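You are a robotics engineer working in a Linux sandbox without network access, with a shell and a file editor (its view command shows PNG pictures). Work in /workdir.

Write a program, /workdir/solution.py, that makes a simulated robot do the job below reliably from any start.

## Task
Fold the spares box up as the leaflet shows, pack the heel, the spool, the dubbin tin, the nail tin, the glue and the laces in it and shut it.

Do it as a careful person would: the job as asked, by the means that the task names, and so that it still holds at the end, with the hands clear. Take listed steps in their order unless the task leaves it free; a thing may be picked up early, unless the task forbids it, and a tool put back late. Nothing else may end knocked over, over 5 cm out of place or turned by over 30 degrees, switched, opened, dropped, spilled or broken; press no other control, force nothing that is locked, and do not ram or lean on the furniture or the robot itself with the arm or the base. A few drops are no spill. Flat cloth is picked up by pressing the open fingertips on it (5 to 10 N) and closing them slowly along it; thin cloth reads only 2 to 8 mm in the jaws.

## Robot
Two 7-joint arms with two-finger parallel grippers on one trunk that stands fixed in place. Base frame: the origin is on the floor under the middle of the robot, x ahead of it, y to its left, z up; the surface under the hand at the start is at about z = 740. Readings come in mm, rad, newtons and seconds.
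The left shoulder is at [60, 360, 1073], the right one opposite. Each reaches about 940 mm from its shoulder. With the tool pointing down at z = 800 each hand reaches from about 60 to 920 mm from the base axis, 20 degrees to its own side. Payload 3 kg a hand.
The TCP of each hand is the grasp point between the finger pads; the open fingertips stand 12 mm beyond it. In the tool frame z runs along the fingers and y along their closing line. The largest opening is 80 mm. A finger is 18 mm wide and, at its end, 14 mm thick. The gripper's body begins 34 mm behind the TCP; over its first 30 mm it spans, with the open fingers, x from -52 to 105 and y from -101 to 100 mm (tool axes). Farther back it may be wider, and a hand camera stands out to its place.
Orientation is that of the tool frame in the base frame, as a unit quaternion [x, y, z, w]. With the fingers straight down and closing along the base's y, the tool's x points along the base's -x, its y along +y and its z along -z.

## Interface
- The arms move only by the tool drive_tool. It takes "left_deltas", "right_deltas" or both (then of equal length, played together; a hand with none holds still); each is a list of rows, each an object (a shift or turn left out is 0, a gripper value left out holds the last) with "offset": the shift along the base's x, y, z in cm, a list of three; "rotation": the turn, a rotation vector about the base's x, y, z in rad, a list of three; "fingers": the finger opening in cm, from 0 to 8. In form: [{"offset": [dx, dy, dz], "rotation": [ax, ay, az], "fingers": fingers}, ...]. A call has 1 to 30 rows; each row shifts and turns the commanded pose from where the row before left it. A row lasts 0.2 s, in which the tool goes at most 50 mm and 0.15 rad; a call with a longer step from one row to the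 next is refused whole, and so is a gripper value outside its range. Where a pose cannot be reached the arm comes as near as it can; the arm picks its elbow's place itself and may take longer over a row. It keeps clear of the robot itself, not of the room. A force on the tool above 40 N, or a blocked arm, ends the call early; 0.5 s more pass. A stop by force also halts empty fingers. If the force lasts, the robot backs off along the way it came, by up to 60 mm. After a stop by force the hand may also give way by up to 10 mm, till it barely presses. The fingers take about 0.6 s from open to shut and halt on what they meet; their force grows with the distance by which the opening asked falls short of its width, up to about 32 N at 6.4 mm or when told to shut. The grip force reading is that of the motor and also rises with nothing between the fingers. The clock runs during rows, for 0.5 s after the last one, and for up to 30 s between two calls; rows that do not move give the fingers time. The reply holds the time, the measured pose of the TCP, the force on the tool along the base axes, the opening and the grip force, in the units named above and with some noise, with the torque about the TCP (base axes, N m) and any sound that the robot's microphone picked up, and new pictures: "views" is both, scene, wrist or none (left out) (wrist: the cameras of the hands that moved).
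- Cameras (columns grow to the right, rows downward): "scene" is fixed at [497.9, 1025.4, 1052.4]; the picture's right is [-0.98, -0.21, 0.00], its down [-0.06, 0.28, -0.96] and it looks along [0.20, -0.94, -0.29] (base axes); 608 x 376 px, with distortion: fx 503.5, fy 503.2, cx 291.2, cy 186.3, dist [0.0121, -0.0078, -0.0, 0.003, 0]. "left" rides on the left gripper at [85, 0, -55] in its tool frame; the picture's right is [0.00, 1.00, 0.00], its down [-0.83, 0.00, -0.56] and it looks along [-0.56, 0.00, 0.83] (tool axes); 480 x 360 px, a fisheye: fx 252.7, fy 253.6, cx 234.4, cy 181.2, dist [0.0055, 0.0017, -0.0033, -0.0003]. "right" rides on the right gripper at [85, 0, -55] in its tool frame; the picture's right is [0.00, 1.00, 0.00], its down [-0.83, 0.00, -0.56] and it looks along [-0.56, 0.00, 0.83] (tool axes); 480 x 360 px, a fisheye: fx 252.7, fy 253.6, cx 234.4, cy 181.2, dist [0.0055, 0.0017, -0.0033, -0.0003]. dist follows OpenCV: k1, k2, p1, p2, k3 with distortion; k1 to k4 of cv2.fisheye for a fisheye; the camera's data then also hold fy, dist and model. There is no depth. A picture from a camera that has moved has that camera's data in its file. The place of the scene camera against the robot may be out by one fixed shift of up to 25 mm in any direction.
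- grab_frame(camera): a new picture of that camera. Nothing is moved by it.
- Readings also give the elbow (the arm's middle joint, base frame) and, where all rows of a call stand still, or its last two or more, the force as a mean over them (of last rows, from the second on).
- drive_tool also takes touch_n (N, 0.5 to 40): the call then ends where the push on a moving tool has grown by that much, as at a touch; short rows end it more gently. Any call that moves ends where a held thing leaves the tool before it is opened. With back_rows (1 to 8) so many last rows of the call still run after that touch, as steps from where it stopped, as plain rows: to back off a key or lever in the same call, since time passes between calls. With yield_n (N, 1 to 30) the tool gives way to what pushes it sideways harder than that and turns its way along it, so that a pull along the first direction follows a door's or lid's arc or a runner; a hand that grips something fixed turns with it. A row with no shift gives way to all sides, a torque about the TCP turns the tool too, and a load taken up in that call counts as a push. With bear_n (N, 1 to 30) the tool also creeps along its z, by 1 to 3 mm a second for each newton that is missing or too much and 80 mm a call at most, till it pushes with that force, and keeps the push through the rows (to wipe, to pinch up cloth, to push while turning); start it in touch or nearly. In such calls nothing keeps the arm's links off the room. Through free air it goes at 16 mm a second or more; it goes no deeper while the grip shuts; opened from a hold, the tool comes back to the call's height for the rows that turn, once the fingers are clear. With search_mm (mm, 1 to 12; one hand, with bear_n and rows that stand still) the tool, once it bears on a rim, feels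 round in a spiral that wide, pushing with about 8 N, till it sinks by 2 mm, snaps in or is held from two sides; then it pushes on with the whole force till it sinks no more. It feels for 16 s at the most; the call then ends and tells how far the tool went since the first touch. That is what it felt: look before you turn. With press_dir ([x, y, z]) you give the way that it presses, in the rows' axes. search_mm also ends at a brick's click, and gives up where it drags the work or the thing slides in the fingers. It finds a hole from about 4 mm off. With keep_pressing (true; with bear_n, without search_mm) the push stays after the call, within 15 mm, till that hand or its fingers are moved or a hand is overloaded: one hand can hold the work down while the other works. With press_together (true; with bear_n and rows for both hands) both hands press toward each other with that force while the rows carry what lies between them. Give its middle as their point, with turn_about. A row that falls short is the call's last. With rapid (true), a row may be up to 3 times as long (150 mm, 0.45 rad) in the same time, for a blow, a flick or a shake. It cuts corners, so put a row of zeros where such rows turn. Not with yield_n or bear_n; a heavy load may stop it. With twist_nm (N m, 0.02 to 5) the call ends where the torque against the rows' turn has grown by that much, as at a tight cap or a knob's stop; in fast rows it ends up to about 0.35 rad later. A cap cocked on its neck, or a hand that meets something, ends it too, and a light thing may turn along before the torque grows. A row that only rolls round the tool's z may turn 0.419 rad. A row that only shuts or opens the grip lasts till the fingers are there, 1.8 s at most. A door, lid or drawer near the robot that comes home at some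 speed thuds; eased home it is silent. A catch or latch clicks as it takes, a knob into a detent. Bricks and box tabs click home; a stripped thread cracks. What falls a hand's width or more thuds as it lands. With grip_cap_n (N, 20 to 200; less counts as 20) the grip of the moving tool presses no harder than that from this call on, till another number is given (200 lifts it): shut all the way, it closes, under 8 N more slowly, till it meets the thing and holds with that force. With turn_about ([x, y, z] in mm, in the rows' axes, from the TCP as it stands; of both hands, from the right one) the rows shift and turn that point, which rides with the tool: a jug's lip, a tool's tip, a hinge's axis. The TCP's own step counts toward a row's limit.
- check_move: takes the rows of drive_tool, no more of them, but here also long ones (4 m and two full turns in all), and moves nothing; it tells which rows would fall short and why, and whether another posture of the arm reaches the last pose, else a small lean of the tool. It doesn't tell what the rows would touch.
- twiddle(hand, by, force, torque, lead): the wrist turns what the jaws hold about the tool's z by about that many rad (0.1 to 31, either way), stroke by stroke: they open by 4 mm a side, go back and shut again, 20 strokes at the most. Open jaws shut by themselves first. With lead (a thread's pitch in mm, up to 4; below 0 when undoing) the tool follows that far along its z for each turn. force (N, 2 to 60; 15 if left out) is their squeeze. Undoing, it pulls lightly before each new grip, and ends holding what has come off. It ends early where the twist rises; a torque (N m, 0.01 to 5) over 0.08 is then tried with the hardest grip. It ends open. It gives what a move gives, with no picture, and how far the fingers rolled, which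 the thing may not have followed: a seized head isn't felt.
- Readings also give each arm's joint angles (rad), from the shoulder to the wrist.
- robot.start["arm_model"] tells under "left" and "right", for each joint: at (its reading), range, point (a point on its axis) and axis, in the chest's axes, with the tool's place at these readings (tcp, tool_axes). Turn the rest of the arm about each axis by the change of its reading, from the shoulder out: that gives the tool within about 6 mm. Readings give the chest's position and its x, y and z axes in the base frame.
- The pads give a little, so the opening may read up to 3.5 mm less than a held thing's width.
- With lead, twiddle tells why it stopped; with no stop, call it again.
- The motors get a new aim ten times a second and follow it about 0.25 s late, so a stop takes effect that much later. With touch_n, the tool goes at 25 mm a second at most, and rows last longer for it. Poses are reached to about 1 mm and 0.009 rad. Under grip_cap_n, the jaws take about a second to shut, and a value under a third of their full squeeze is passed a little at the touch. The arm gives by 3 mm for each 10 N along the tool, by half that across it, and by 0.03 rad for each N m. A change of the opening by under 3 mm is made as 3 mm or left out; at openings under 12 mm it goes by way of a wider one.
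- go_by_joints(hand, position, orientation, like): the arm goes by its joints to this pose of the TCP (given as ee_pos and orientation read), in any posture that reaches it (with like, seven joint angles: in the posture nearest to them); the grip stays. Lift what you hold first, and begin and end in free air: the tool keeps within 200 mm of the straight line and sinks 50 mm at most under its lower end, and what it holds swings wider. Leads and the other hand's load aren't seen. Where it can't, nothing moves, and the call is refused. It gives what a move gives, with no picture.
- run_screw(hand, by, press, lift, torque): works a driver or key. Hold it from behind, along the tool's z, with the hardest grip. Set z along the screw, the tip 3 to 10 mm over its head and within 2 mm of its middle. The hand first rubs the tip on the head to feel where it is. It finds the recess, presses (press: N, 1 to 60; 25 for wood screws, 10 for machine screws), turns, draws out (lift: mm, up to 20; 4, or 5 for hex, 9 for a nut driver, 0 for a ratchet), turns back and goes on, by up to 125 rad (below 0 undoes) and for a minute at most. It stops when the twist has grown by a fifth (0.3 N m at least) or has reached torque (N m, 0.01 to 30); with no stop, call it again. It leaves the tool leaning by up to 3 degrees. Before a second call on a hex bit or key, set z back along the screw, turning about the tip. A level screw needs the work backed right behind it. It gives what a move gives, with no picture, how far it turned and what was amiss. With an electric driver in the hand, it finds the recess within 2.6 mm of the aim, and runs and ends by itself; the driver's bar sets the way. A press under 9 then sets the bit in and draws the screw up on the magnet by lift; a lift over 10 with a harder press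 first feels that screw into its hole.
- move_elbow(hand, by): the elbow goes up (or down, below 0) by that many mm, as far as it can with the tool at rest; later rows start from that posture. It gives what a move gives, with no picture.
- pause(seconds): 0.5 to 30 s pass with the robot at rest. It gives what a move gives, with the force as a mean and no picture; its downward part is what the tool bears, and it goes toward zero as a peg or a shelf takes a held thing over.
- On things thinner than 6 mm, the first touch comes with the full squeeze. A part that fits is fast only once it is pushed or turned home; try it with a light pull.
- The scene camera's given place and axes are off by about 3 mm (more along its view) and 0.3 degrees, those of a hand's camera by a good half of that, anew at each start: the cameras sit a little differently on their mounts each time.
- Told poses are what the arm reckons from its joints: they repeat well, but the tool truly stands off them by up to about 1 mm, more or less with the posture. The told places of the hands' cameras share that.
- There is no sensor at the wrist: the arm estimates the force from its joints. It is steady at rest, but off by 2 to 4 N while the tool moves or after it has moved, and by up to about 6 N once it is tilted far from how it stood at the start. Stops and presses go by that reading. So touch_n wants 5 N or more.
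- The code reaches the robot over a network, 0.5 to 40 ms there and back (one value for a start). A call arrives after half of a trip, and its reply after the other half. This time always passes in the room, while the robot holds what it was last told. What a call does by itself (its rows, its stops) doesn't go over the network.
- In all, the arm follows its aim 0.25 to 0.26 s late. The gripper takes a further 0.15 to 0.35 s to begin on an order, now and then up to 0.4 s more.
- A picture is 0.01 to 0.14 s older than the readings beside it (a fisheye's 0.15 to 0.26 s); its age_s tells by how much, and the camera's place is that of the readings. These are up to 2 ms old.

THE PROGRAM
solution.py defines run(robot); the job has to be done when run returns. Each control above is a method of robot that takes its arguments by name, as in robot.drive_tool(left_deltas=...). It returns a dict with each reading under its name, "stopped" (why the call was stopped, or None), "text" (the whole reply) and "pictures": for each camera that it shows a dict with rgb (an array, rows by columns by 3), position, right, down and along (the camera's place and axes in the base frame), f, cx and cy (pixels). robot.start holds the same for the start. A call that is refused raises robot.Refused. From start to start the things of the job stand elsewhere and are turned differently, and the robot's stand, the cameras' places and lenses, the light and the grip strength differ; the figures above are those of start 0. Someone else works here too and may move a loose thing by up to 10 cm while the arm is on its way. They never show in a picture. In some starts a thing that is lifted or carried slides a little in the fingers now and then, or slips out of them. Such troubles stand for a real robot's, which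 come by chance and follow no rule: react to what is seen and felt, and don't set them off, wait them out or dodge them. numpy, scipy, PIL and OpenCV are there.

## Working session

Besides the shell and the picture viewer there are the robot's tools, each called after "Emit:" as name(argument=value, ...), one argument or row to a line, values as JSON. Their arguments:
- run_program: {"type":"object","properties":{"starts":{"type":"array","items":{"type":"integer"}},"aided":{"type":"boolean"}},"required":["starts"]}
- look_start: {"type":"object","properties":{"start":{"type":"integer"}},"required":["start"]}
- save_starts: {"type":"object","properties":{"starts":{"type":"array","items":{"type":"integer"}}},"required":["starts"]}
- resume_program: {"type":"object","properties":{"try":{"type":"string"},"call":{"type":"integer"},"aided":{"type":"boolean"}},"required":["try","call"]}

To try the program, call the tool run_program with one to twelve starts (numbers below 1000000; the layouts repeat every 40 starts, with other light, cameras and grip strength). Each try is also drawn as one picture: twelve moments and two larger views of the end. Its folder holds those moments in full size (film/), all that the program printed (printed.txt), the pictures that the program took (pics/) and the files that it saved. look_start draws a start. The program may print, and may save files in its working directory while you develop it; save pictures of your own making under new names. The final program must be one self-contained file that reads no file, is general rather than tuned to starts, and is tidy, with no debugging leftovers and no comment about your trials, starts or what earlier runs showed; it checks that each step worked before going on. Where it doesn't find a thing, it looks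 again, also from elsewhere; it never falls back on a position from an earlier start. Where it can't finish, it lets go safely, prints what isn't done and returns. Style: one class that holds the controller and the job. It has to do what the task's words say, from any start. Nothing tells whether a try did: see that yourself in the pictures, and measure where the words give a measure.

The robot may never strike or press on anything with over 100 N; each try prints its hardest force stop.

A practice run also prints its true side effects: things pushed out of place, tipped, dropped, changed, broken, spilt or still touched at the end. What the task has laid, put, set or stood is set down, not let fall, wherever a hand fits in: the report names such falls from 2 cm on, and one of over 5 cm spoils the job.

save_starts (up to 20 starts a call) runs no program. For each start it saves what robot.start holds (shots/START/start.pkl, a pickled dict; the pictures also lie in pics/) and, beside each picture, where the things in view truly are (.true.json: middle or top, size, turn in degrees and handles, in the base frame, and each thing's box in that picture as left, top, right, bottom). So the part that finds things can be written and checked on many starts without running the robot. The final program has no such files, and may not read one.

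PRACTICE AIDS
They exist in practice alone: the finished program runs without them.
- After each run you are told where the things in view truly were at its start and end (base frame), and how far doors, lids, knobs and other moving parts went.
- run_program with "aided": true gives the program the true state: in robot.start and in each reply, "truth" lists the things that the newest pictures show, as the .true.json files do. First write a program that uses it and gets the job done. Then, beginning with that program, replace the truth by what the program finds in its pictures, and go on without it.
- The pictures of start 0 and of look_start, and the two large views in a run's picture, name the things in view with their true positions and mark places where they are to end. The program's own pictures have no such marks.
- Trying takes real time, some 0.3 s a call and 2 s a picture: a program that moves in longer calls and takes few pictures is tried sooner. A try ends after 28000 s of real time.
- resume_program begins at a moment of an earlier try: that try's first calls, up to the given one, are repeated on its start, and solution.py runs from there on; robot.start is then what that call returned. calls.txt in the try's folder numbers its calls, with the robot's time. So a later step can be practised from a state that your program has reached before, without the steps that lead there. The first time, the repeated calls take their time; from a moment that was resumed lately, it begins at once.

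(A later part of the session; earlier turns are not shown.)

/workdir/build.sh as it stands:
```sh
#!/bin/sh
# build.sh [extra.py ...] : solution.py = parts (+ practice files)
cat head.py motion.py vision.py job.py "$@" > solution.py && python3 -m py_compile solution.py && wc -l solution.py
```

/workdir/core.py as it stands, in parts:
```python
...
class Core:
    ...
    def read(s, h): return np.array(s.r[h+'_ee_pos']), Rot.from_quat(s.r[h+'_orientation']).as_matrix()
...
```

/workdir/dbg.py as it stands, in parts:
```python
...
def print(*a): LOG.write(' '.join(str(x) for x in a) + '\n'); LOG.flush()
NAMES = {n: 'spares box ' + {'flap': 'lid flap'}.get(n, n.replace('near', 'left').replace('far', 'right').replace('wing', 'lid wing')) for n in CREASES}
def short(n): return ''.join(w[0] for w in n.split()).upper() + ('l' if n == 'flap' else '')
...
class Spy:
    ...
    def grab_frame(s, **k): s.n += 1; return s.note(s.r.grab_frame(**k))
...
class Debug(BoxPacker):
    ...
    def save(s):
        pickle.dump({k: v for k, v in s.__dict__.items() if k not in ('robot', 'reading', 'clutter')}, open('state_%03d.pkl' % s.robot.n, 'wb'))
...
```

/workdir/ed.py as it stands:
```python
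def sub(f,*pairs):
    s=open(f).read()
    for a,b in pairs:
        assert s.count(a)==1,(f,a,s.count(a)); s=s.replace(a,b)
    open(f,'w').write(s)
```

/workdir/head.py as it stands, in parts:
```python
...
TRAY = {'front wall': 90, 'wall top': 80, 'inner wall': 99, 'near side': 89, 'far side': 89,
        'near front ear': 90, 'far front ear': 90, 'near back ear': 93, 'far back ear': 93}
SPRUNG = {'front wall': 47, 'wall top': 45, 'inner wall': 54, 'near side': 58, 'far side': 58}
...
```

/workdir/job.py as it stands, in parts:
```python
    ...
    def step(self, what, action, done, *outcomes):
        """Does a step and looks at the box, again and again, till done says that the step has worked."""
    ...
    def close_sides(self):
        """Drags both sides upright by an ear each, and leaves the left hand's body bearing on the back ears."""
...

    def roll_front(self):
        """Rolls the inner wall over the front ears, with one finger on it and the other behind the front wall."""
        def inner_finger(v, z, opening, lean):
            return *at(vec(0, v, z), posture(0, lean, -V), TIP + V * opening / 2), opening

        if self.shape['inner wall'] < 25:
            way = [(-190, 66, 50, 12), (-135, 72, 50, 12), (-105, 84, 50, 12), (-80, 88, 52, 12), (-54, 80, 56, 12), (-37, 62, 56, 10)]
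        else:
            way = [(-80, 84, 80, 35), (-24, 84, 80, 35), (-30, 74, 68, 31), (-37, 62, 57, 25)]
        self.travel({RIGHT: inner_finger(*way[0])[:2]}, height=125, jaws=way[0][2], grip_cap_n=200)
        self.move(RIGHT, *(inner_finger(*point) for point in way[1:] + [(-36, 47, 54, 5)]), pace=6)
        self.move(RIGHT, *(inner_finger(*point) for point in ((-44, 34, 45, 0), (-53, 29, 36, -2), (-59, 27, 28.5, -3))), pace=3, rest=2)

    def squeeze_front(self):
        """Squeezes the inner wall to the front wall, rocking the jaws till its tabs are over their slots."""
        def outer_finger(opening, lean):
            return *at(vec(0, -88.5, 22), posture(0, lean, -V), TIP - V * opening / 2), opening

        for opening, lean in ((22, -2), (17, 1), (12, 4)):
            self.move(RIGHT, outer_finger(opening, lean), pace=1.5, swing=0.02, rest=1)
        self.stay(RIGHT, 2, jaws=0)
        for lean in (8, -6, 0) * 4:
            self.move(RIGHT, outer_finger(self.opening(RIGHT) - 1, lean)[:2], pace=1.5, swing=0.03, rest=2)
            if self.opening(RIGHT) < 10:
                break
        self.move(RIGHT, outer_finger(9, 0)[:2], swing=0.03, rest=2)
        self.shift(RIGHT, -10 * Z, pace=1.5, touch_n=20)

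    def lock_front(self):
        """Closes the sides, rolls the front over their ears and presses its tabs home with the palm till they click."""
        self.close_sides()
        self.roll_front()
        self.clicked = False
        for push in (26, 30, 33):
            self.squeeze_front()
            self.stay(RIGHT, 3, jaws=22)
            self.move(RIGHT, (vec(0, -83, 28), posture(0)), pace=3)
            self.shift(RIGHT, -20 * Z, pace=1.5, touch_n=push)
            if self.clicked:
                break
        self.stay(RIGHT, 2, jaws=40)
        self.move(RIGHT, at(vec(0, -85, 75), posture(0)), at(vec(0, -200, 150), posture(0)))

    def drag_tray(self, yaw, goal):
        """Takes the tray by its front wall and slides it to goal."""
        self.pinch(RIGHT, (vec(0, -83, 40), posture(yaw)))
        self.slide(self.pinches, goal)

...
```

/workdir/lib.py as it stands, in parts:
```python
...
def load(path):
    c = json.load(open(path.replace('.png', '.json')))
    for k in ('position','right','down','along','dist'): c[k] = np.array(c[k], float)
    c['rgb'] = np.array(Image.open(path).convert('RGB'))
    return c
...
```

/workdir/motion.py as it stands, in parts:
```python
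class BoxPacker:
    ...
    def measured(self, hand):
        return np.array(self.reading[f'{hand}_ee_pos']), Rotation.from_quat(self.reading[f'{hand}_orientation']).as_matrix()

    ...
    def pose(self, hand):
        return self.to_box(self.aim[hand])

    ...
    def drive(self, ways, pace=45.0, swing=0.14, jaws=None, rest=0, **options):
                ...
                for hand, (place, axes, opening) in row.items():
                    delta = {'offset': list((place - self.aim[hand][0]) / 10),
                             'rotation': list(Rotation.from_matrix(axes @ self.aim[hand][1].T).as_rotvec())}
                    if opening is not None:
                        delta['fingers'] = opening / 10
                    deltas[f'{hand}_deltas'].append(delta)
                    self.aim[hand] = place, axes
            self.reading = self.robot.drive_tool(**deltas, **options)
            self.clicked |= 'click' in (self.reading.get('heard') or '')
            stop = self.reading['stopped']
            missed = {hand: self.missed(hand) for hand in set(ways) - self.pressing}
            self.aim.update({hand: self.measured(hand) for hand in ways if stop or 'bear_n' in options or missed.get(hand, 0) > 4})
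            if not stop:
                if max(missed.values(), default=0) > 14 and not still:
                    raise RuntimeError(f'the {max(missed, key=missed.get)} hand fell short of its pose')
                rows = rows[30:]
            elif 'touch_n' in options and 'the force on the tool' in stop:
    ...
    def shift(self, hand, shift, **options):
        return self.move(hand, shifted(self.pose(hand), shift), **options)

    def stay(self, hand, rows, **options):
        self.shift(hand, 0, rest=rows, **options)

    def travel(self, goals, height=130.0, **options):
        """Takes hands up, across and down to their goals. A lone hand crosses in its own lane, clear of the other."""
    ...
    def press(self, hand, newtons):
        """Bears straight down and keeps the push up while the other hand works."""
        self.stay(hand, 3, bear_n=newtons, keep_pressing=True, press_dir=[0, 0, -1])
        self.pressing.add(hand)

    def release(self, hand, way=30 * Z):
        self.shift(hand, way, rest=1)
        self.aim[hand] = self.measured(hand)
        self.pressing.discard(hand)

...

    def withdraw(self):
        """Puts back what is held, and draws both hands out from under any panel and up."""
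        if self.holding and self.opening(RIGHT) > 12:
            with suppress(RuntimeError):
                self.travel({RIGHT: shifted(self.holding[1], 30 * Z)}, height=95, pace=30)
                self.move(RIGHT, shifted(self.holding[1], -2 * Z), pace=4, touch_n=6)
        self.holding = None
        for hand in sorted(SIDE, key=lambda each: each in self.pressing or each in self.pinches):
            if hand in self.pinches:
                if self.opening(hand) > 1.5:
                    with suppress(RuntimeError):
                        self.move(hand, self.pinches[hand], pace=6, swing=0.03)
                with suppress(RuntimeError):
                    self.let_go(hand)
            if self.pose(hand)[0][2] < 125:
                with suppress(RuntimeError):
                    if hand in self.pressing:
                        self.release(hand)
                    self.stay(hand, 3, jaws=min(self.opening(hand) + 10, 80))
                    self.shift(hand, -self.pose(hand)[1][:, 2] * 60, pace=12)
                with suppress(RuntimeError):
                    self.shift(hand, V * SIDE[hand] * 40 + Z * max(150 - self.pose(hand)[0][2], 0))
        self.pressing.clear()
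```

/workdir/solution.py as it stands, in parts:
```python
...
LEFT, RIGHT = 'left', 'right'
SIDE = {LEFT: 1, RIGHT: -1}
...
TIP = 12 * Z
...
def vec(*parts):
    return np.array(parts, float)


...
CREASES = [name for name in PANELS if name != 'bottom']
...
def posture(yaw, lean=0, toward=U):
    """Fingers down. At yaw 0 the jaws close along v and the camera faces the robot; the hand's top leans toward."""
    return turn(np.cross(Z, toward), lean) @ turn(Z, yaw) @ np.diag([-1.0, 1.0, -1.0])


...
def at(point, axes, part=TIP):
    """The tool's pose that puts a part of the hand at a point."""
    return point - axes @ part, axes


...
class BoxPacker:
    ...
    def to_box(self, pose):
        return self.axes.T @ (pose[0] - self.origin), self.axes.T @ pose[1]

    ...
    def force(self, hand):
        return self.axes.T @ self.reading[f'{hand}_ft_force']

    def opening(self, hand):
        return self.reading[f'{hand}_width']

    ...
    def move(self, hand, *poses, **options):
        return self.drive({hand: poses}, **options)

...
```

```bash
cd /workdir && cp solution.py sol063.py && cat > probe.py <<'E'

def show(job, tag=''):
    r = job.robot
    for cam in ('left', 'right', 'scene'):
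        r.grab_frame(camera=cam)
    b = r.T.get('spares box')
    print(tag, 'box', b and (b['centre'], b['yaw']), ' '.join('%s=%.0f%s' % (short(n), r.T[NAMES[n]]['now'], '' if r.T[NAMES[n]]['n'] >= r.n - 2 else '?') for n in CREASES if NAMES[n] in r.T))
    print('   ', ' | '.join('%s %s F%s w%.1f' % (h[0], job.to_box((np.array(job.reading[h + '_ee_pos']), np.eye(3)))[0], job.force(h).round(), job.opening(h)) for h in SIDE))
def resume(robot, state):
    spy = Spy(robot); job = spy.job = Debug(spy)
    aim = job.aim
    job.__dict__.update(pickle.load(open(state, 'rb'))); job.aim = aim
    return job
E
cat > x1.py <<'E'
def run(robot):
    job = resume(robot, '/workdir/runs/063_start33/state_209.pkl')
    job.pressing.add(LEFT)
    def inner_finger(v, z, opening, lean):
        return *at(vec(0, v, z), posture(0, lean, -V), TIP + V * opening / 2), opening
    try:
        show(job, 'start')
        for point in ((-44, 34, 45, 0), (-53, 29, 36, -2), (-59, 27, 28.5, -3)):
            job.move(RIGHT, inner_finger(*point), pace=3, rest=1)
            show(job, str(point))
    except Exception: print(traceback.format_exc())
E
./build.sh dbg.py probe.py x1.py
```

```text
1392 solution.py
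```

Emit:
resume_program(
  try="063_start33",
  call=220,
  aided=true,
)

```text
start 33: the program ran to its end; ended at 449 s after 15 calls; force stops 0; side effects: spares box front is still touched; spares box inner is still touched; spares box right back ear is still touched; spares box left back ear is still touched; picture: runs/064_start33/film.png
truly, at the start (base frame, mm): spares box middle [515.0, 254.0, 741.0], turned 22.0 degrees; heel middle [732.0, -119.0, 748.0], turned -96.0 degrees; spares box inside top [515.0, 256.0, 743.0], turned 22.0 degrees; spool middle [410.0, -225.0, 751.0], turned 27.0 degrees; dubbin tin middle [408.0, -36.0, 748.0], turned -145.0 degrees; nail tin middle [552.0, -18.0, 748.0], turned -46.0 degrees; glue middle [597.0, -96.0, 749.0], turned 172.0 degrees; laces middle [488.0, -142.0, 749.0], turned -60.0 degrees; spares box back wall middle [473.0, 359.0, 741.0], turned to -0.0 degrees (shut 90.0, open 0.0); spares box left side middle [387.0, 203.0, 741.0], turned to 0.0 degrees (shut 90.0, open 0.0); spares box inner wall middle [580.0, 94.0, 741.0], turned to -0.0 degrees (shut 90.0, open 0.0); spares box left back ear middle [345.0, 307.0, 741.0], turned to 0.0 degrees (shut 90.0, open 0.0); spares box front wall middle [558.0, 149.0, 741.0], turned to -0.0 degrees (shut 90.0, open 0.0); spares box left front ear middle [429.0, 98.0, 741.0], turned to -0.0 degrees (shut 90.0, open 0.0); spares box wall top middle [569.0, 121.0, 741.0], turned to -0.0 degrees (shut 90.0, open 0.0); suede eraser middle [512.0, -482.0, 757.0], turned -90.0 degrees
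truly, at the end (base frame, mm): spares box middle [496.0, 119.0, 741.0], turned -3.0 degrees; heel middle [732.0, -119.0, 748.0], turned -96.0 degrees; spares box inside top [496.0, 121.0, 743.0], turned -3.0 degrees; dubbin tin middle [671.0, -251.0, 748.0], turned -149.0 degrees; nail tin middle [751.0, -252.0, 748.0], turned -50.0 degrees; glue middle [600.0, -246.0, 749.0], turned 90.0 degrees; laces middle [491.0, -246.0, 749.0], turned -89.0 degrees; spares box inner wall middle [493.0, 55.0, 772.0], turned to 44.6 degrees (shut 90.0, open 0.0); spares box wall top middle [492.0, 36.0, 794.0], turned to 98.4 degrees (shut 90.0, open 0.0); spares box front wall middle [492.0, 33.0, 768.0], turned to 90.5 degrees (shut 90.0, open 0.0); spares box back wall middle [502.0, 232.0, 741.0], turned to 0.2 degrees (shut 90.0, open 0.0); spares box right back ear middle [583.0, 195.0, 768.0], turned to 96.0 degrees (shut 90.0, open 0.0); spares box left back ear middle [419.0, 202.0, 767.0], turned to 99.0 degrees (shut 90.0, open 0.0); spares box right side middle [608.0, 113.0, 768.0], turned to 90.1 degrees (shut 90.0, open 0.0); spares box left side middle [386.0, 125.0, 768.0], turned to 91.2 degrees (shut 90.0, open 0.0); spares box lid middle [508.0, 340.0, 742.0], turned to -0.1 degrees (shut 90.0, open 0.0)
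truly, parts that move: spares box back wall turns from 90 (shut) to 0 (open) degrees: -0 at the start, -0.6 to 2.6 on the way, 0.2 at the end; spares box left side turns from 90 (shut) to 0 (open) degrees: 0 at the start, -0.2 to 91.2 on the way, 91.2 at the end; spares box inner wall turns from 90 (shut) to 0 (open) degrees: -0 at the start, -0 to 44.6 on the way, 44.6 at the end; spares box left back ear turns from 90 (shut) to 0 (open) degrees: 0 at the start, 0 to 165.7 on the way, 99 at the end; spares box front wall turns from 90 (shut) to 0 (open) degrees: -0 at the start, -0 to 90.5 on the way, 90.5 at the end; spares box left front ear turns from 90 (shut) to 0 (open) degrees: -0 at the start, -0 to 163.2 on the way, 90 at the end; spares box wall top turns from 90 (shut) to 0 (open) degrees: -0 at the start, -0 to 98.6 on the way, 98.4 at the end; spares box lid turns from 90 (shut) to 0 (open) degrees: -0 at the start, -0.1 to -0 on the way, -0.1 at the end
```

```bash
cd /workdir && cat runs/064_start33/log.txt; ls runs/064_start33/pics; python3 -c "
from PIL import Image
import glob
f=sorted(glob.glob('runs/064_start33/pics/*.png'))
print(f)
"
```

```text
start box ([496.0, 118.0, 741.0], -3.0) FW=90 WT=86 IW=10 BW=0 NFE=90 NBE=99 FS=90 FFE=90 FBE=96
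    l [ 1.3 82.9 18. ] F[ 0. -3. 20.] w0.0 | r [  0.8 -62.4  60.1] F[0. 2. 4.] w53.2
(-44, 34, 45, 0) box ([496.0, 119.0, 741.0], -3.0) FW=90 WT=98 IW=19 BW=0 NFE=90 NBE=99 FS=90 FFE=90 FBE=96
    l [ 1.2 83.2 18. ] F[-1. -1. 18.] w0.0 | r [  0.4 -65.6  46.8] F[1. 1. 7.] w45.1
(-53, 29, 36, -2) box ([496.0, 119.0, 741.0], -3.0) FW=90 WT=99 IW=33 BW=0 NFE=90 NBE=99 FS=90 FFE=90 FBE=96
    l [ 1.2 83.3 17.9] F[-1. -2. 22.] w0.0 | r [  0.5 -69.4  42.7] F[3. 3. 6.] w36.2
(-59, 27, 28.5, -3) box ([496.0, 119.0, 741.0], -3.0) FW=90 WT=98 IW=45 BW=0 L=-0 NS=91 NFE=90? NBE=99 FS=90 FFE=90? FBE=96
    l [ 1.4 83.5 17.6] F[-0. -2. 18.] w0.0 | r [  0.4 -72.6  40.5] F[-0.  1.  5.] w29.4
263_left.json
263_left.png
264_right.json
264_right.png
265_scene.json
265_scene.png
267_left.json
267_left.png
268_right.json
268_right.png
269_scene.json
269_scene.png
271_left.json
271_left.png
272_right.json
272_right.png
273_scene.json
273_scene.png
275_left.json
275_left.png
276_right.json
276_right.png
277_scene.json
277_scene.png
['runs/064_start33/pics/263_left.png', 'runs/064_start33/pics/264_right.png', 'runs/064_start33/pics/265_scene.png', 'runs/064_start33/pics/267_left.png', 'runs/064_start33/pics/268_right.png', 'runs/064_start33/pics/269_scene.png', 'runs/064_start33/pics/271_left.png', 'runs/064_start33/pics/272_right.png', 'runs/064_start33/pics/273_scene.png', 'runs/064_start33/pics/275_left.png', 'runs/064_start33/pics/276_right.png', 'runs/064_start33/pics/277_scene.png']
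```

```bash
cd /workdir && cat > x1.py <<'E'
def run(robot):
    job = resume(robot, '/workdir/runs/063_start33/state_209.pkl')
    job.pressing.add(LEFT)
    try:
        show(job, 'start')
        print(robot.start['text'])
        job.reading = robot.pause(seconds=1)
        show(job, 'paused')
    except Exception: print(traceback.format_exc())
E
./build.sh dbg.py probe.py x1.py
```

```text
1390 solution.py
```

Emit:
resume_program(
  try="063_start33",
  call=221,
  aided=true,
)

```text
start 33: the program ran to its end; ended at 448 s after 7 calls; force stops 0; side effects: spares box front is still touched; spares box inner is still touched; spares box right back ear is still touched; spares box left back ear is still touched; picture: runs/065_start33/film.png
truly, at the start (base frame, mm): spares box middle [515.0, 254.0, 741.0], turned 22.0 degrees; heel middle [732.0, -119.0, 748.0], turned -96.0 degrees; spares box inside top [515.0, 256.0, 743.0], turned 22.0 degrees; spool middle [410.0, -225.0, 751.0], turned 27.0 degrees; dubbin tin middle [408.0, -36.0, 748.0], turned -145.0 degrees; nail tin middle [552.0, -18.0, 748.0], turned -46.0 degrees; glue middle [597.0, -96.0, 749.0], turned 172.0 degrees; laces middle [488.0, -142.0, 749.0], turned -60.0 degrees; spares box back wall middle [473.0, 359.0, 741.0], turned to -0.0 degrees (shut 90.0, open 0.0); spares box left side middle [387.0, 203.0, 741.0], turned to 0.0 degrees (shut 90.0, open 0.0); spares box inner wall middle [580.0, 94.0, 741.0], turned to -0.0 degrees (shut 90.0, open 0.0); spares box left back ear middle [345.0, 307.0, 741.0], turned to 0.0 degrees (shut 90.0, open 0.0); spares box front wall middle [558.0, 149.0, 741.0], turned to -0.0 degrees (shut 90.0, open 0.0);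 spares box left front ear middle [429.0, 98.0, 741.0], turned to -0.0 degrees (shut 90.0, open 0.0); spares box wall top middle [569.0, 121.0, 741.0], turned to -0.0 degrees (shut 90.0, open 0.0); suede eraser middle [512.0, -482.0, 757.0], turned -90.0 degrees
truly, at the end (base frame, mm): spares box middle [497.0, 120.0, 741.0], turned -3.0 degrees; heel middle [732.0, -119.0, 748.0], turned -96.0 degrees; spares box inside top [497.0, 121.0, 743.0], turned -3.0 degrees; dubbin tin middle [671.0, -251.0, 748.0], turned -149.0 degrees; nail tin middle [751.0, -252.0, 748.0], turned -50.0 degrees; glue middle [600.0, -246.0, 749.0], turned 90.0 degrees; laces middle [491.0, -246.0, 749.0], turned -89.0 degrees; spares box wall top middle [492.0, 37.0, 794.0], turned to 98.4 degrees (shut 90.0, open 0.0); spares box inner wall middle [494.0, 59.0, 776.0], turned to 33.8 degrees (shut 90.0, open 0.0); spares box front wall middle [492.0, 33.0, 768.0], turned to 90.5 degrees (shut 90.0, open 0.0); spares box back wall middle [502.0, 233.0, 741.0], turned to 0.1 degrees (shut 90.0, open 0.0); spares box right back ear middle [583.0, 195.0, 768.0], turned to 97.0 degrees (shut 90.0, open 0.0); spares box right front ear middle [574.0, 32.0, 768.0], turned to 90.0 degrees (shut 90.0, open 0.0); spares box left back ear middle [419.0, 202.0, 767.0], turned to 99.6 degrees (shut 90.0, open 0.0); spares box left front ear middle [411.0, 41.0, 767.0], turned to 90.1 degrees (shut 90.0, open 0.0); spares box right side middle [608.0, 114.0, 768.0], turned to 90.2 degrees (shut 90.0, open 0.0)
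truly, parts that move: spares box back wall turns from 90 (shut) to 0 (open) degrees: -0 at the start, -0 to 0.2 on the way, 0.1 at the end; spares box left side turns from 90 (shut) to 0 (open) degrees: 0 at the start, 0 to 91.2 on the way, 91.2 at the end; spares box inner wall turns from 90 (shut) to 0 (open) degrees: -0 at the start, -0 to 33.8 on the way, 33.8 at the end; spares box left back ear turns from 90 (shut) to 0 (open) degrees: 0 at the start, 0 to 99.6 on the way, 99.6 at the end; spares box front wall turns from 90 (shut) to 0 (open) degrees: -0 at the start, -0 to 90.5 on the way, 90.5 at the end; spares box left front ear turns from 90 (shut) to 0 (open) degrees: -0 at the start, -0 to 90.1 on the way, 90.1 at the end; spares box wall top turns from 90 (shut) to 0 (open) degrees: -0 at the start, -0 to 98.4 on the way, 98.4 at the end; spares box right back ear turns from 90 (shut) to 0 (open) degrees: 96.3 at the start, 96.3 to 97 on the way, 97 at the end
```

```bash
cd /workdir && cat runs/065_start33/log.txt | cut -c1-250 | head -40; ls runs/065_start33/pics/*.png
```

```text
start box ([497.0, 120.0, 741.0], -3.0) FW=90 WT=98 IW=34 BW=0 NS=91 NFE=90 NBE=100 FS=90 FFE=90 FBE=97
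    l [ 1.2 83.8 18. ] F[ 0.  1. 19.] w0.0 | r [  1.8 -71.2  47.3] F[-1. -2. 15.] w30.5
time_s: 446.4
left_ee_pos: [503.0, 201.8, 758.0]
left_orientation: [0.725, 0.685, -0.05, 0.052]
left_ft_force: [0.3, 1.0, 19.4]
left_mean force: [0.32, 1.01, 19.52]
left_still pressing with: 20
left_wrist_torque: [-0.02, 0.06, 0.02]
left_width: 0.0
left_gripper_force: 30.8
left_joint angles: [-0.084, 0.497, 0.344, 2.471, -0.117, 0.171, -1.297]
left_elbow: [280.2, 351.1, 1314.1]
right_ee_pos: [495.5, 47.0, 787.3]
right_orientation: [0.027, 0.999, -0.025, -0.001]
right_ft_force: [-1.1, -1.7, 14.9]
right_mean force: [-1.22, -1.97, 14.85]
right_wrist_torque: [-0.14, 0.13, -0.14]
right_width: 30.5
right_gripper_force: 9.2
right_joint angles: [1.002, 0.628, -0.241, 1.99, 0.195, 0.585, 0.691]
right_elbow: [212.1, -159.1, 1281.9]
right joints allow a turn about the tool's z of: [0.698, -5.061]
chest position: [-0.6, -0.1, 1073.1]
chest axes: [[1.0, 0.0, 0.0006], [0.0, 1.0, 0.0002], [-0.0006, -0.0002, 1.0]]
paused box ([497.0, 120.0, 741.0], -3.0) FW=90 WT=98 IW=34 BW=0 NS=91? NFE=90 NBE=100 FS=90 FFE=90 FBE=97
    l [ 1.2 83.8 17.9] F[ 0.  1. 20.] w0.0 | r [  1.8 -71.2  47.3] F[-1. -2. 15.] w30.5
runs/065_start33/pics/265_left.png
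runs/065_start33/pics/266_right.png
runs/065_start33/pics/267_scene.png
runs/065_start33/pics/269_left.png
runs/065_start33/pics/270_right.png
runs/065_start33/pics/271_scene.png
```

```bash
cd /workdir && sed -n '/^233 /,/^292 /p' runs/063_start33/trace.txt | grep -v "withdraw\|photograph" | cut -c1-150
```

```text
233 464 close_sides:1097 l [39.5 86.9 64.2] F[ 2. -2. -0.] w0.0  
234 467 close_sides:1098 r [-120.7  -84.    81. ] F[-1.  1. -1.] w0.0  
235 469 close_sides:1100 l [23.5 87.3 58.6] F[ 2. -1.  3.] w0.0 | r [-103.6  -84.3   75.4] F[-1. -0.  2.] w0.0  
236 471 close_sides:1100 l [ 7.9 87.2 47.9] F[ 1. -2.  6.] w0.0 | r [-89.  -82.8  74. ] F[-6.  1.  7.] w0.0  
237 474 close_sides:1100 l [-0.9 83.4 16.9] F[1. 1. 4.] w0.0 | r [-69.2 -82.   71.6] F[ 1.  3. 15.] w0.0  
238 475 close_sides:1103 l [-1.  83.4 16.5] F[-4.  1. 19.] w0.0  
239 476 close_sides:1104 r [-80.8 -84.8  88.7] F[-0.  1. -2.] w0.0  
240 478 close_sides:1105 r [ -59.9 -205.1  125. ] F[-0.  2.  0.] w0.0  
241 482 roll_front:1116 r [   0.6 -119.6   71.2] F[-1.  2.  0.] w79.9  
242 485 roll_front:1117 r [  0.4 -65.3  56.4] F[-2. -6.  2.] w60.2  
243 488 roll_front:1118 r [  1.5 -71.1  48.1] F[-1. -1. 18.] w57.8  
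244 490 squeeze_front:1126 r [  2.2 -75.5  45.8] F[-2. -5. 26.] w57.0  
245 492 squeeze_front:1126 r [  2.7 -79.6  46.1] F[ 0. -8. 25.] w56.7  
246 493 squeeze_front:1126 r [  3.2 -81.7  46.9] F[-3. -8. 27.] w56.2  
247 495 squeeze_front:1127 r [  3.2 -82.8  46.4] F[-4. -9. 26.] w54.8  
248 498 squeeze_front:1129 r [  2.1 -70.8  48.1] F[-0. -3. -0.] w52.9 stopped in row 14 (right hand): the force on the tool passed 
257 513 untwist:0 left 
260 515 close_sides:1097 l [38.9 87.9 65.4] F[ 0. -3. -0.] w0.0  
261 517 close_sides:1098 r [-119.5  -81.9   84.3] F[0. 2. 2.] w0.0  
262 520 close_sides:1100 l [22.8 88.4 58. ] F[ 1. -0.  1.] w0.0 | r [-103.2  -82.3   78.4] F[-3.  0.  4.] w0.0  
263 522 close_sides:1100 l [ 7.4 87.3 47.5] F[ 1. -1.  3.] w0.0 | r [-86.8 -81.5  77.2] F[-4.  2. 10.] w0.0  
264 525 close_sides:1100 l [-2.2 84.7 17.1] F[1. 0. 5.] w0.0 | r [-69.2 -81.3  72.3] F[ 1.  4. 13.] w0.0  
265 526 close_sides:1103 l [-2.2 84.6 16.8] F[-4.  3. 19.] w0.0  
266 527 close_sides:1104 r [-80.7 -83.3  90.3] F[ 1.  1. -1.] w0.0  
267 529 close_sides:1105 r [ -59.3 -204.1  126.8] F[2. 2. 1.] w0.0  
268 532 roll_front:1116 r [   1.9 -118.7   73.2] F[-0.  2.  1.] w79.9  
269 535 roll_front:1117 r [  1.3 -67.1  81. ] F[ 2. -1. -1.] w68.0 stopped in row 12 (right hand): the force on the tool passed 
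280 551 close_sides:1097 l [39.8 86.7 65.8] F[ 2. -0.  0.] w0.0  
281 553 close_sides:1098 r [-120.1  -82.7   81.9] F[1. 1. 4.] w0.0  
282 556 close_sides:1100 l [23.5 87.4 57.9] F[-0. -2.  0.] w0.0 | r [-104.2  -82.2   76.5] F[-5.  0.  5.] w0.0  
283 558 close_sides:1100 l [ 8.7 85.9 48.2] F[ 2. -2.  5.] w0.0 | r [-86.9 -82.6  74.5] F[0. 2. 7.] w0.0  
284 561 close_sides:1100 l [-1.  83.8 16.9] F[-1.  0.  5.] w0.0 | r [-70.2 -81.6  69.3] F[ 1.  2. 12.] w0.0  
285 562 close_sides:1103 l [-1.  83.8 16.6] F[-5.  4. 19.] w0.0  
286 563 close_sides:1104 r [-81.6 -83.   88.9] F[ 2.  2. -2.] w0.0  
287 565 close_sides:1105 r [ -59.9 -203.4  126. ] F[-1.  2.  0.] w0.0  
288 568 roll_front:1116 r [   0.3 -117.6   71.1] F[-1.  2.  1.] w79.7  
289 572 roll_front:1117 r [  0.4 -63.4  67.1] F[-8. -8. 24.] w54.0  
290 574 roll_front:1118 r [  2.  -64.4  65.7] F[ 1. -1.  3.] w44.3 stopped in row 5 (right hand): the force on the tool passed  
```

```bash
cd /workdir && python3 -c "
from PIL import Image
import glob
a=Image.open('runs/065_start33/pics/266_right.png'); b=Image.open('runs/065_start33/pics/265_left.png'); c=Image.open('runs/065_start33/pics/267_scene.png')
W=Image.new('RGB',(1570,376)); W.paste(a,(0,0)); W.paste(b,(480,0)); W.paste(c,(960,0)); W.save('v.png')"
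```

```text
(no output)
```

View /workdir/v.png

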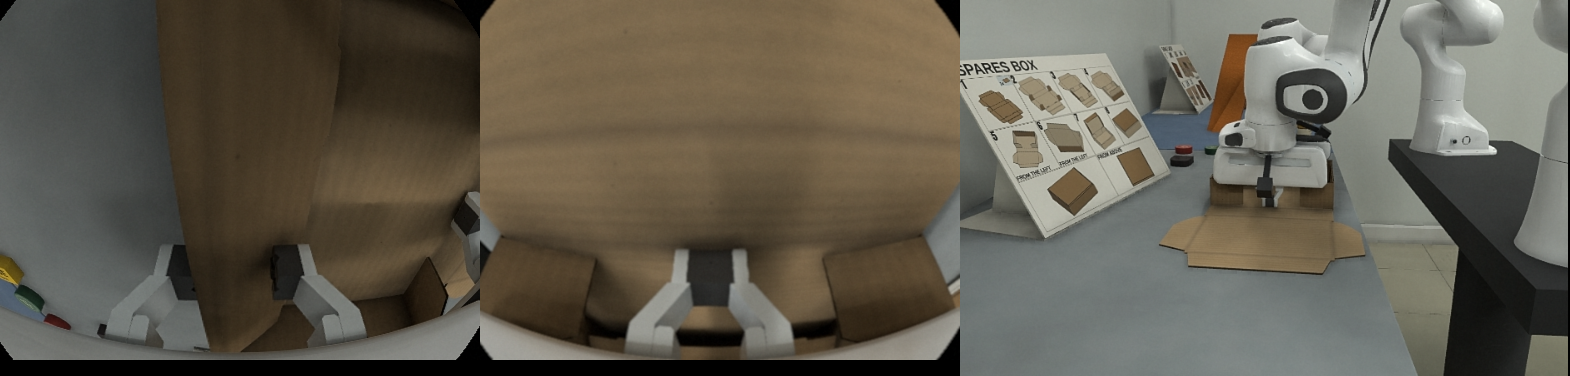

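```bash
cd /workdir && sed -n '/^218 /,/^262 /p' runs/063_start23/trace.txt | cut -c1-165; for d in runs/062_* runs/063_*; do echo -n "$(basename $d):$(grep -c 'lock_front:.*' $d/trace.txt)/$(grep -c 'squeeze_front' $d/trace.txt)/$(grep -c 'heard.*lock_front' $d/log.txt) "; done
```

```text
218 435 roll_front:1118 r [  0.1 -73.1  41.6] F[-1. -1.  2.] w29.7  
219 436 squeeze_front:1126 r [  1.2 -76.3  41.8] F[ 0. -1.  1.] w19.6 stopped in row 4 (right hand): the held thing left the tool; 
220 438 squeeze_front:1126 r [  1.1 -76.4  41.1] F[-2. -5. 16.] w19.6  
221 440 squeeze_front:1126 r [  1.3 -76.9  41. ] F[-1.  2. 14.] w18.9  
222 441 squeeze_front:1126 r [  1.1 -79.2  41.2] F[-2.  4. 15.] w16.5  
223 442 squeeze_front:1127 r [  1.1 -79.3  41.2] F[-3.  3. 16.] w16.3  
224 444 squeeze_front:1129 r [  1.3 -81.5  41.7] F[-3. -5. 16.] w12.5  
225 447 squeeze_front:1129 r [  1.3 -79.3  40.5] F[-3. -3. 12.] w14.1  
226 449 squeeze_front:1129 r [  1.6 -81.1  40.3] F[-3. -4. 11.] w9.0  
227 450 squeeze_front:1132 r [  1.6 -81.2  40.3] F[-0. -1.  9.] w9.0  
228 452 squeeze_front:1133 r [  1.5 -81.4  40.2] F[-0.  2. -1.] w9.0 stopped in row 7 (right hand): the force on the tool changed 
229 453 lock_front:1142 r [  0.3 -81.9  40. ] F[-1.  3. -1.] w22.2  
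230 455 lock_front:1143 r [ -1.  -82.3  29.9] F[-1.  4.  3.] w22.4  
231 458 lock_front:1144 r [ -0.3 -80.5  23.7] F[-2. -0.  4.] w22.2 stopped in row 14 (right hand): the force on the tool change 
232 460 squeeze_front:1126 r [  0.7 -77.   32.7] F[-2.  1. -2.] w22.2  
233 462 squeeze_front:1126 r [  0.7 -79.8  33.6] F[ 0.  3. -3.] w15.2  
234 463 squeeze_front:1126 r [  0.2 -81.8  33.7] F[-2.  6.  0.] w13.2  
235 464 squeeze_front:1127 r [  0.3 -83.1  33.5] F[-4.  2.  0.] w10.1  
236 466 squeeze_front:1129 r [ -0.  -83.5  33.4] F[-0.  9.  1.] w10.3  
237 469 squeeze_front:1129 r [  0.6 -83.   34.6] F[-2.  0.  2.] w9.7  
238 470 squeeze_front:1132 r [  0.7 -83.7  33.5] F[-2.  3. -1.] w9.0  
239 472 squeeze_front:1133 r [  0.7 -83.7  33.6] F[-2.  1. -1.] w9.0 stopped in row 7 (right hand): the force on the tool changed 
240 474 lock_front:1142 r [  0.8 -84.6  33.4] F[-1. -1. -0.] w22.0  
241 475 lock_front:1143 r [  0.3 -84.   27.5] F[-1. -1. -1.] w22.0  
242 478 lock_front:1144 r [  0.7 -83.5  23.9] F[-2. -2.  3.] w22.0 stopped in row 14 (right hand): the force on the tool change 
243 480 squeeze_front:1126 r [ -0.2 -77.5  32.6] F[-0.  1. -1.] w22.0  
244 482 squeeze_front:1126 r [  0.1 -80.9  33.2] F[ 0.  1. -1.] w15.4  
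245 483 squeeze_front:1126 r [  0.  -82.7  33.8] F[ 1.  2. -3.] w11.4 stopped in row 4 (right hand): the held thing left the tool; 
246 484 squeeze_front:1127 r [ -0.1 -83.   33.9] F[ 2.  1. -2.] w9.9  
247 486 squeeze_front:1129 r [ -1.1 -84.6  33.7] F[ 2.  7. -2.] w10.3  
248 489 squeeze_front:1129 r [ -0.2 -83.3  35.4] F[-4. -2.  4.] w9.5  click, click
249 490 squeeze_front:1132 r [ -0.1 -84.1  33.3] F[ 1.  1. -2.] w9.0  
250 492 squeeze_front:1133 r [ -0.1 -84.1  33.2] F[ 1.  1. -1.] w9.0 stopped in row 7 (right hand): the force on the tool changed 
251 494 lock_front:1142 r [ -0.3 -84.3  32.3] F[-1. -0.  0.] w22.0  
252 495 lock_front:1143 r [ -0.6 -82.9  27.6] F[0. 0. 0.] w22.0  
253 499 lock_front:1144 r [  0.8 -81.6  21.9] F[-8. -6. 26.] w22.0  
254 501 lock_front:1147 r [  2.  -81.1  22.5] F[-1. -0. -1.] w40.0  
256 503 lock_front:1148 r [  -3.4 -202.6  147. ] F[-1.  0.  0.] w40.0  
258 504 withdraw:476 l [-2.4 83.5 38.5] F[ 2. -2.  1.] w0.0  
259 505 withdraw:477 l [-2.5 83.5 38.5] F[ 1. -1.  2.] w9.9  
260 507 withdraw:478 l [-2.8 93.1 98.4] F[-0. -0.  2.] w9.9  
261 508 withdraw:480 l [ -3.3 133.1 150.8] F[-1. -0.  0.] w9.9  
262 512 photograph:594 l [-14.2 300.8 270.8] F[-0. -1.  2.] w0.0 | r [   9.9 -198.4  230.4] F[-0. -1.  0.] w0.0  
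062_start0:5/11/0 062_start1:8/19/0 062_start10:0/0/0 062_start11:7/18/1 062_start19:8/18/0 062_start23:1/13/0 062_start28:5/12/0 062_start35:5/17/0 062_start37:8/27/1 062_start39:0/0/0 063_start0:5/10/1 063_start10:8/17/1 063_start14:5/10/1 063_start2:5/8/1 063_start23:11/26/0 063_start26:5/11/1 063_start27:5/11/1 063_start33:0/7/0 063_start38:8/18/1 063_start39:5/11/0 
```

```bash
cd /workdir && for d in runs/062_* runs/063_*; do python3 - $d <<'P'
import sys,re
L=[l for l in open(sys.argv[1]+'/trace.txt') if 'squeeze_front' in l or 'lock_front' in l]
out=[]
for l in L:
    m=re.match(r'(\d+) \d+ (\w+):(\d+) r \[\s*(\S+)\s+(\S+)\s+(\S+?)\s*\] F\[\s*(\S+)\s+(\S+)\s+(\S+?)\s*\] w(\S+)',l)
    if not m: continue
    w=float(m[10]); z=float(m[6])
    t=('%.0f'%w if m[2][0]=='s' else '')
    if 'changed' in l or 'force on the tool change' in l: t='[%s z%.1f v%.1f]'%(m[2][0],z,float(m[5]))
    if 'click' in l: t+='*'*l.count('click')
    if t: out.append(t)
print(sys.argv[1][5:], ' '.join(out))
P
done
```

```text
062_start0 21 19 18 18 16 17 11 11 10** 9 [s z38.1 v-81.7] [l z22.0 v-81.6]
062_start1 23 22 22 20 16 15 12 12 9 9 [s z38.2 v-81.5] [l z23.0 v-79.6] 22 16 14 10 10 10** 9 [s z32.7 v-83.9]
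062_start10 
062_start11 21 21 19 17 17 15 17 10 9 [s z39.8 v-81.5] [l z23.4 v-80.8] 22 16 13 10 10 10 9 [s z34.4 v-83.5] **
062_start19 21 21 19 16 16 13 14 9 9 [s z40.0 v-80.1] [l z23.4 v-79.8] 22 18 14 10 10 10** 9 [s z32.8 v-83.7] [l z21.7 v-84.4]
062_start23 23 16 16 15 15 15 17 14 11 12 9 9 9**
062_start28 24 21 19 19 19 20 18 14 16 9 9 [s z36.5 v-81.8]** [l z22.0 v-82.3]
062_start35 24 23 23 20 19 19 18 20 18 16 18 14 12 10 9 9 [s z35.5 v-82.6]**
062_start37 27 20 18 18 18 21 19 18 20 18 17 19 17 16 18 16 15 [s z37.2 v-81.9] [l z23.9 v-82.2] 22 16 15 13 11 10 9 9 [s z33.4 v-84.1] [l z21.8 v-83.2]**
062_start39 
063_start0 23 22 20 18 17 15 17 9 9 [s z38.3 v-81.9] [l z22.2 v-84.5]**
063_start10 23 20 16 16 13 15 9 9 [s z37.8 v-82.7] [l z24.2 v-81.8] 22 15 13 11 10 10 9 [s z33.8 v-83.6] [l z22.5 v-82.9]**
063_start14 20 20 20 18 18 14 17 9 9 [s z39.0 v-80.6] [l z22.0 v-82.3]**
063_start2 22 20 16 15 12 10 9 [s z38.0 v-81.3] [l z22.3 v-84.3]**
063_start23 20 20 19 16 16 12 14 9 9 [s z40.2 v-81.4] [l z23.7 v-80.5] 22 15 13 10 10 10 9 [s z33.6 v-83.7] [l z23.9 v-83.5] 22 15 11 10 10 10** 9 [s z33.2 v-84.1]
063_start26 20 19 18 18 16 17 12 11 10 9 [s z38.8 v-81.9] [l z21.9 v-81.6]**
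063_start27 21 19 18 17 16 18 12 12 10 9 [s z36.2 v-81.8] [l z22.2 v-81.9]**
063_start33 23 57 57 56 55 53 22
063_start38 20 20 17 16 13 14 9 9 [s z37.4 v-82.0] [l z23.9 v-81.8] 22 18 14 10 10 10 9 9 [s z33.0 v-85.0] [l z22.2 v-82.7]**
063_start39 22 22 22 22 18 14 12 11 10** 9 [s z37.4 v-81.3] [l z21.9 v-82.0]
```

```bash
cd /workdir && mkdir -p old63 && cp head.py motion.py vision.py job.py old63/ && cat ed.py && python3 - <<'E'
from ed import sub
sub('motion.py',
("        self.clicked = False\n", "        self.clicks = 0\n"),
("self.clicked |= 'click' in (self.reading.get('heard') or '')", "self.clicks += (self.reading.get('heard') or '').count('click')"),
('''    def withdraw(self):
''', '''    def back_off(self, hand):
        """Eases the fingers, draws them back along themselves and lifts the hand to its own side."""
        with suppress(RuntimeError):
            if hand in self.pressing:
                self.release(hand)
            self.stay(hand, 3, jaws=min(self.opening(hand) + 10, 80))
            self.shift(hand, -self.pose(hand)[1][:, 2] * 60, pace=12)
        with suppress(RuntimeError):
            self.shift(hand, V * SIDE[hand] * 40 + Z * max(150 - self.pose(hand)[0][2], 0))

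    def withdraw(self):
'''),
('''                with suppress(RuntimeError):
                    if hand in self.pressing:
                        self.release(hand)
                    self.stay(hand, 3, jaws=min(self.opening(hand) + 10, 80))
                    self.shift(hand, -self.pose(hand)[1][:, 2] * 60, pace=12)
                with suppress(RuntimeError):
                    self.shift(hand, V * SIDE[hand] * 40 + Z * max(150 - self.pose(hand)[0][2], 0))
''', '''                self.back_off(hand)
'''))
s=open('job.py').read()
a=s.index('    def roll_front(self):'); b=s.index('    def drag_tray(')
s=s[:a]+'''    def roll_front(self):
        """Rolls the inner wall over the front ears, with one finger on it and the other behind the front wall."""
        def inner_finger(v, z, opening, lean):
            return *at(vec(0, v, z), posture(0, lean, -V), TIP + V * opening / 2), opening

        if self.shape['inner wall'] < 25:
            way = [(-190, 66, 50, 12), (-135, 72, 50, 12), (-105, 84, 50, 12), (-80, 88, 52, 12), (-54, 80, 56, 12), (-37, 62, 56, 10)]
        else:
            way = [(-135, 71, 56, 33), (-70, 71, 56, 33), (-43, 65, 56, 27)]
        self.travel({RIGHT: inner_finger(*way[0])[:2]}, height=125, jaws=way[0][2], grip_cap_n=200)
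        self.move(RIGHT, *(inner_finger(*point) for point in way[1:] + [(-36, 47, 54, 5)]), pace=6)
        self.shape.update(SPRUNG)
        closing = np.vstack([np.linspace((-38.5, 42.5, 51, 3), (-44, 34, 45, 0), 3), np.linspace((-47, 32, 42, -1), (-59, 27, 28.5, -3), 5)])
        self.move(RIGHT, *(inner_finger(*point) for point in closing), pace=3, rest=2)

    def squeeze_front(self):
        """Squeezes the inner wall to the front wall, rocking the jaws till its tabs are over their slots."""
        def outer_finger(opening, lean):
            height = max(self.to_box(self.measured(RIGHT))[0][2] - 18, 22)
            return *at(vec(0, -88.5, height), posture(0, lean, -V), TIP - V * opening / 2), opening

        for opening, lean in ((22, -2), (17, 1), (12, 4)):
            self.move(RIGHT, outer_finger(opening, lean), pace=1.5, swing=0.02, rest=1)
        self.stay(RIGHT, 2, jaws=0)
        for _ in range(4):
            closed = self.opening(RIGHT) < 10.5
            for lean in (8, -6, 0):
                self.move(RIGHT, outer_finger(self.opening(RIGHT) - 1, lean)[:2], pace=1.5, swing=0.03, rest=2)
            if closed or self.clicks:
                break
        self.shift(RIGHT, -10 * Z, pace=1.5, touch_n=20)
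        self.stay(RIGHT, 3, jaws=22)

    def lock_front(self):
        """Closes the sides, rolls the front over their ears and works its tabs home, with jaws and palm, till both click."""
        self.close_sides()
        self.clicks = 0
        for _ in range(3):
            with suppress(RuntimeError):
                self.roll_front()
                for push in (26, 28, 30, 30):
                    self.squeeze_front()
                    self.move(RIGHT, (vec(0, -83, 28), posture(0)), pace=3)
                    self.shift(RIGHT, -20 * Z, pace=1.5, touch_n=push)
                    if self.clicks >= 2:
                        break
            self.back_off(RIGHT)
            self.move(RIGHT, at(vec(0, -200, 150), posture(0)))
            if self.clicks >= 2:
                return
            self.press(LEFT, 20)

'''+s[b:]
open('job.py','w').write(s)
E
cat > x1.py <<'E'
def run(robot):
    job = resume(robot, '/workdir/runs/063_start33/state_209.pkl')
    job.pressing.add(LEFT); job.close_sides = lambda: None
    orig = job.squeeze_front; count = [0]
    def fail_once():
        count[0] += 1
        show(job, 'rolled')
        if count[0] == 1: raise RuntimeError('test')
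        orig()
    job.squeeze_front = fail_once
    try:
        job.step('lock the front wall', job.lock_front, lambda shape: True, TRAY, SPRUNG)
    except Exception: print(traceback.format_exc())
E
./build.sh dbg.py probe.py x1.py
```

```text
def sub(f,*pairs):
    s=open(f).read()
    for a,b in pairs:
        assert s.count(a)==1,(f,a,s.count(a)); s=s.replace(a,b)
    open(f,'w').write(s)
1407 solution.py
```

Emit:
resume_program(
  try="063_start33",
  call=217,
  aided=true,
)

```text
start 33: the program ran to its end; ended at 506 s after 44 calls; force stops 0; side effects: none; picture: runs/066_start33/film.png
truly, at the start (base frame, mm): spares box middle [515.0, 254.0, 741.0], turned 22.0 degrees; heel middle [732.0, -119.0, 748.0], turned -96.0 degrees; spares box inside top [515.0, 256.0, 743.0], turned 22.0 degrees; spool middle [410.0, -225.0, 751.0], turned 27.0 degrees; dubbin tin middle [408.0, -36.0, 748.0], turned -145.0 degrees; nail tin middle [552.0, -18.0, 748.0], turned -46.0 degrees; glue middle [597.0, -96.0, 749.0], turned 172.0 degrees; laces middle [488.0, -142.0, 749.0], turned -60.0 degrees; spares box back wall middle [473.0, 359.0, 741.0], turned to -0.0 degrees (shut 90.0, open 0.0); spares box left side middle [387.0, 203.0, 741.0], turned to 0.0 degrees (shut 90.0, open 0.0); spares box inner wall middle [580.0, 94.0, 741.0], turned to -0.0 degrees (shut 90.0, open 0.0); spares box left back ear middle [345.0, 307.0, 741.0], turned to 0.0 degrees (shut 90.0, open 0.0); spares box front wall middle [558.0, 149.0, 741.0], turned to -0.0 degrees (shut 90.0, open 0.0); spares box left front ear middle [429.0, 98.0, 741.0], turned to -0.0 degrees (shut 90.0, open 0.0); spares box wall top middle [569.0, 121.0, 741.0],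 turned to -0.0 degrees (shut 90.0, open 0.0); suede eraser middle [512.0, -482.0, 757.0], turned -90.0 degrees
truly, at the end (base frame, mm): spares box middle [496.0, 120.0, 741.0], turned -3.0 degrees; heel middle [732.0, -119.0, 748.0], turned -96.0 degrees; spares box inside top [496.0, 121.0, 743.0], turned -3.0 degrees; spool middle [410.0, -225.0, 751.0], turned 27.0 degrees; dubbin tin middle [671.0, -251.0, 748.0], turned -149.0 degrees; nail tin middle [751.0, -252.0, 748.0], turned -50.0 degrees; glue middle [600.0, -246.0, 749.0], turned 90.0 degrees; laces middle [491.0, -246.0, 749.0], turned -89.0 degrees; spares box wall top middle [492.0, 36.0, 795.0], turned to 89.1 degrees (shut 90.0, open 0.0); spares box front wall middle [492.0, 33.0, 768.0], turned to 89.5 degrees (shut 90.0, open 0.0); spares box inner wall middle [492.0, 40.0, 769.0], turned to 90.2 degrees (shut 90.0, open 0.0); spares box right front ear middle [575.0, 32.0, 768.0], turned to 89.6 degrees (shut 90.0, open 0.0); spares box left front ear middle [410.0, 41.0, 768.0], turned to 89.6 degrees (shut 90.0, open 0.0); spares box lid flap middle [513.0, 444.0, 742.0], turned to 0.0 degrees (shut 90.0, open 0.0); spares box lid middle [508.0, 341.0, 742.0], turned to -0.1 degrees (shut 90.0, open 0.0); spares box left lid wing middle [380.0, 351.0, 742.0], turned to 0.3 degrees (shut 90.0, open 0.0)
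truly, parts that move: spares box back wall turns from 90 (shut) to 0 (open) degrees: -0 at the start, -0.6 to 2.6 on the way, 0.1 at the end; spares box left side turns from 90 (shut) to 0 (open) degrees: 0 at the start, -0.2 to 91.4 on the way, 90.6 at the end; spares box inner wall turns from 90 (shut) to 0 (open) degrees: -0 at the start, -0 to 110.4 on the way, 90.2 at the end; spares box left back ear turns from 90 (shut) to 0 (open) degrees: 0 at the start, 0 to 165.7 on the way, 95.2 at the end; spares box front wall turns from 90 (shut) to 0 (open) degrees: -0 at the start, -0 to 90.5 on the way, 89.5 at the end; spares box left front ear turns from 90 (shut) to 0 (open) degrees: -0 at the start, -0 to 163.2 on the way, 89.6 at the end; spares box wall top turns from 90 (shut) to 0 (open) degrees: -0 at the start, -0 to 98.5 on the way, 89.1 at the end; spares box lid turns from 90 (shut) to 0 (open) degrees: -0 at the start, -0.1 to -0 on the way, -0.1 at the end
```

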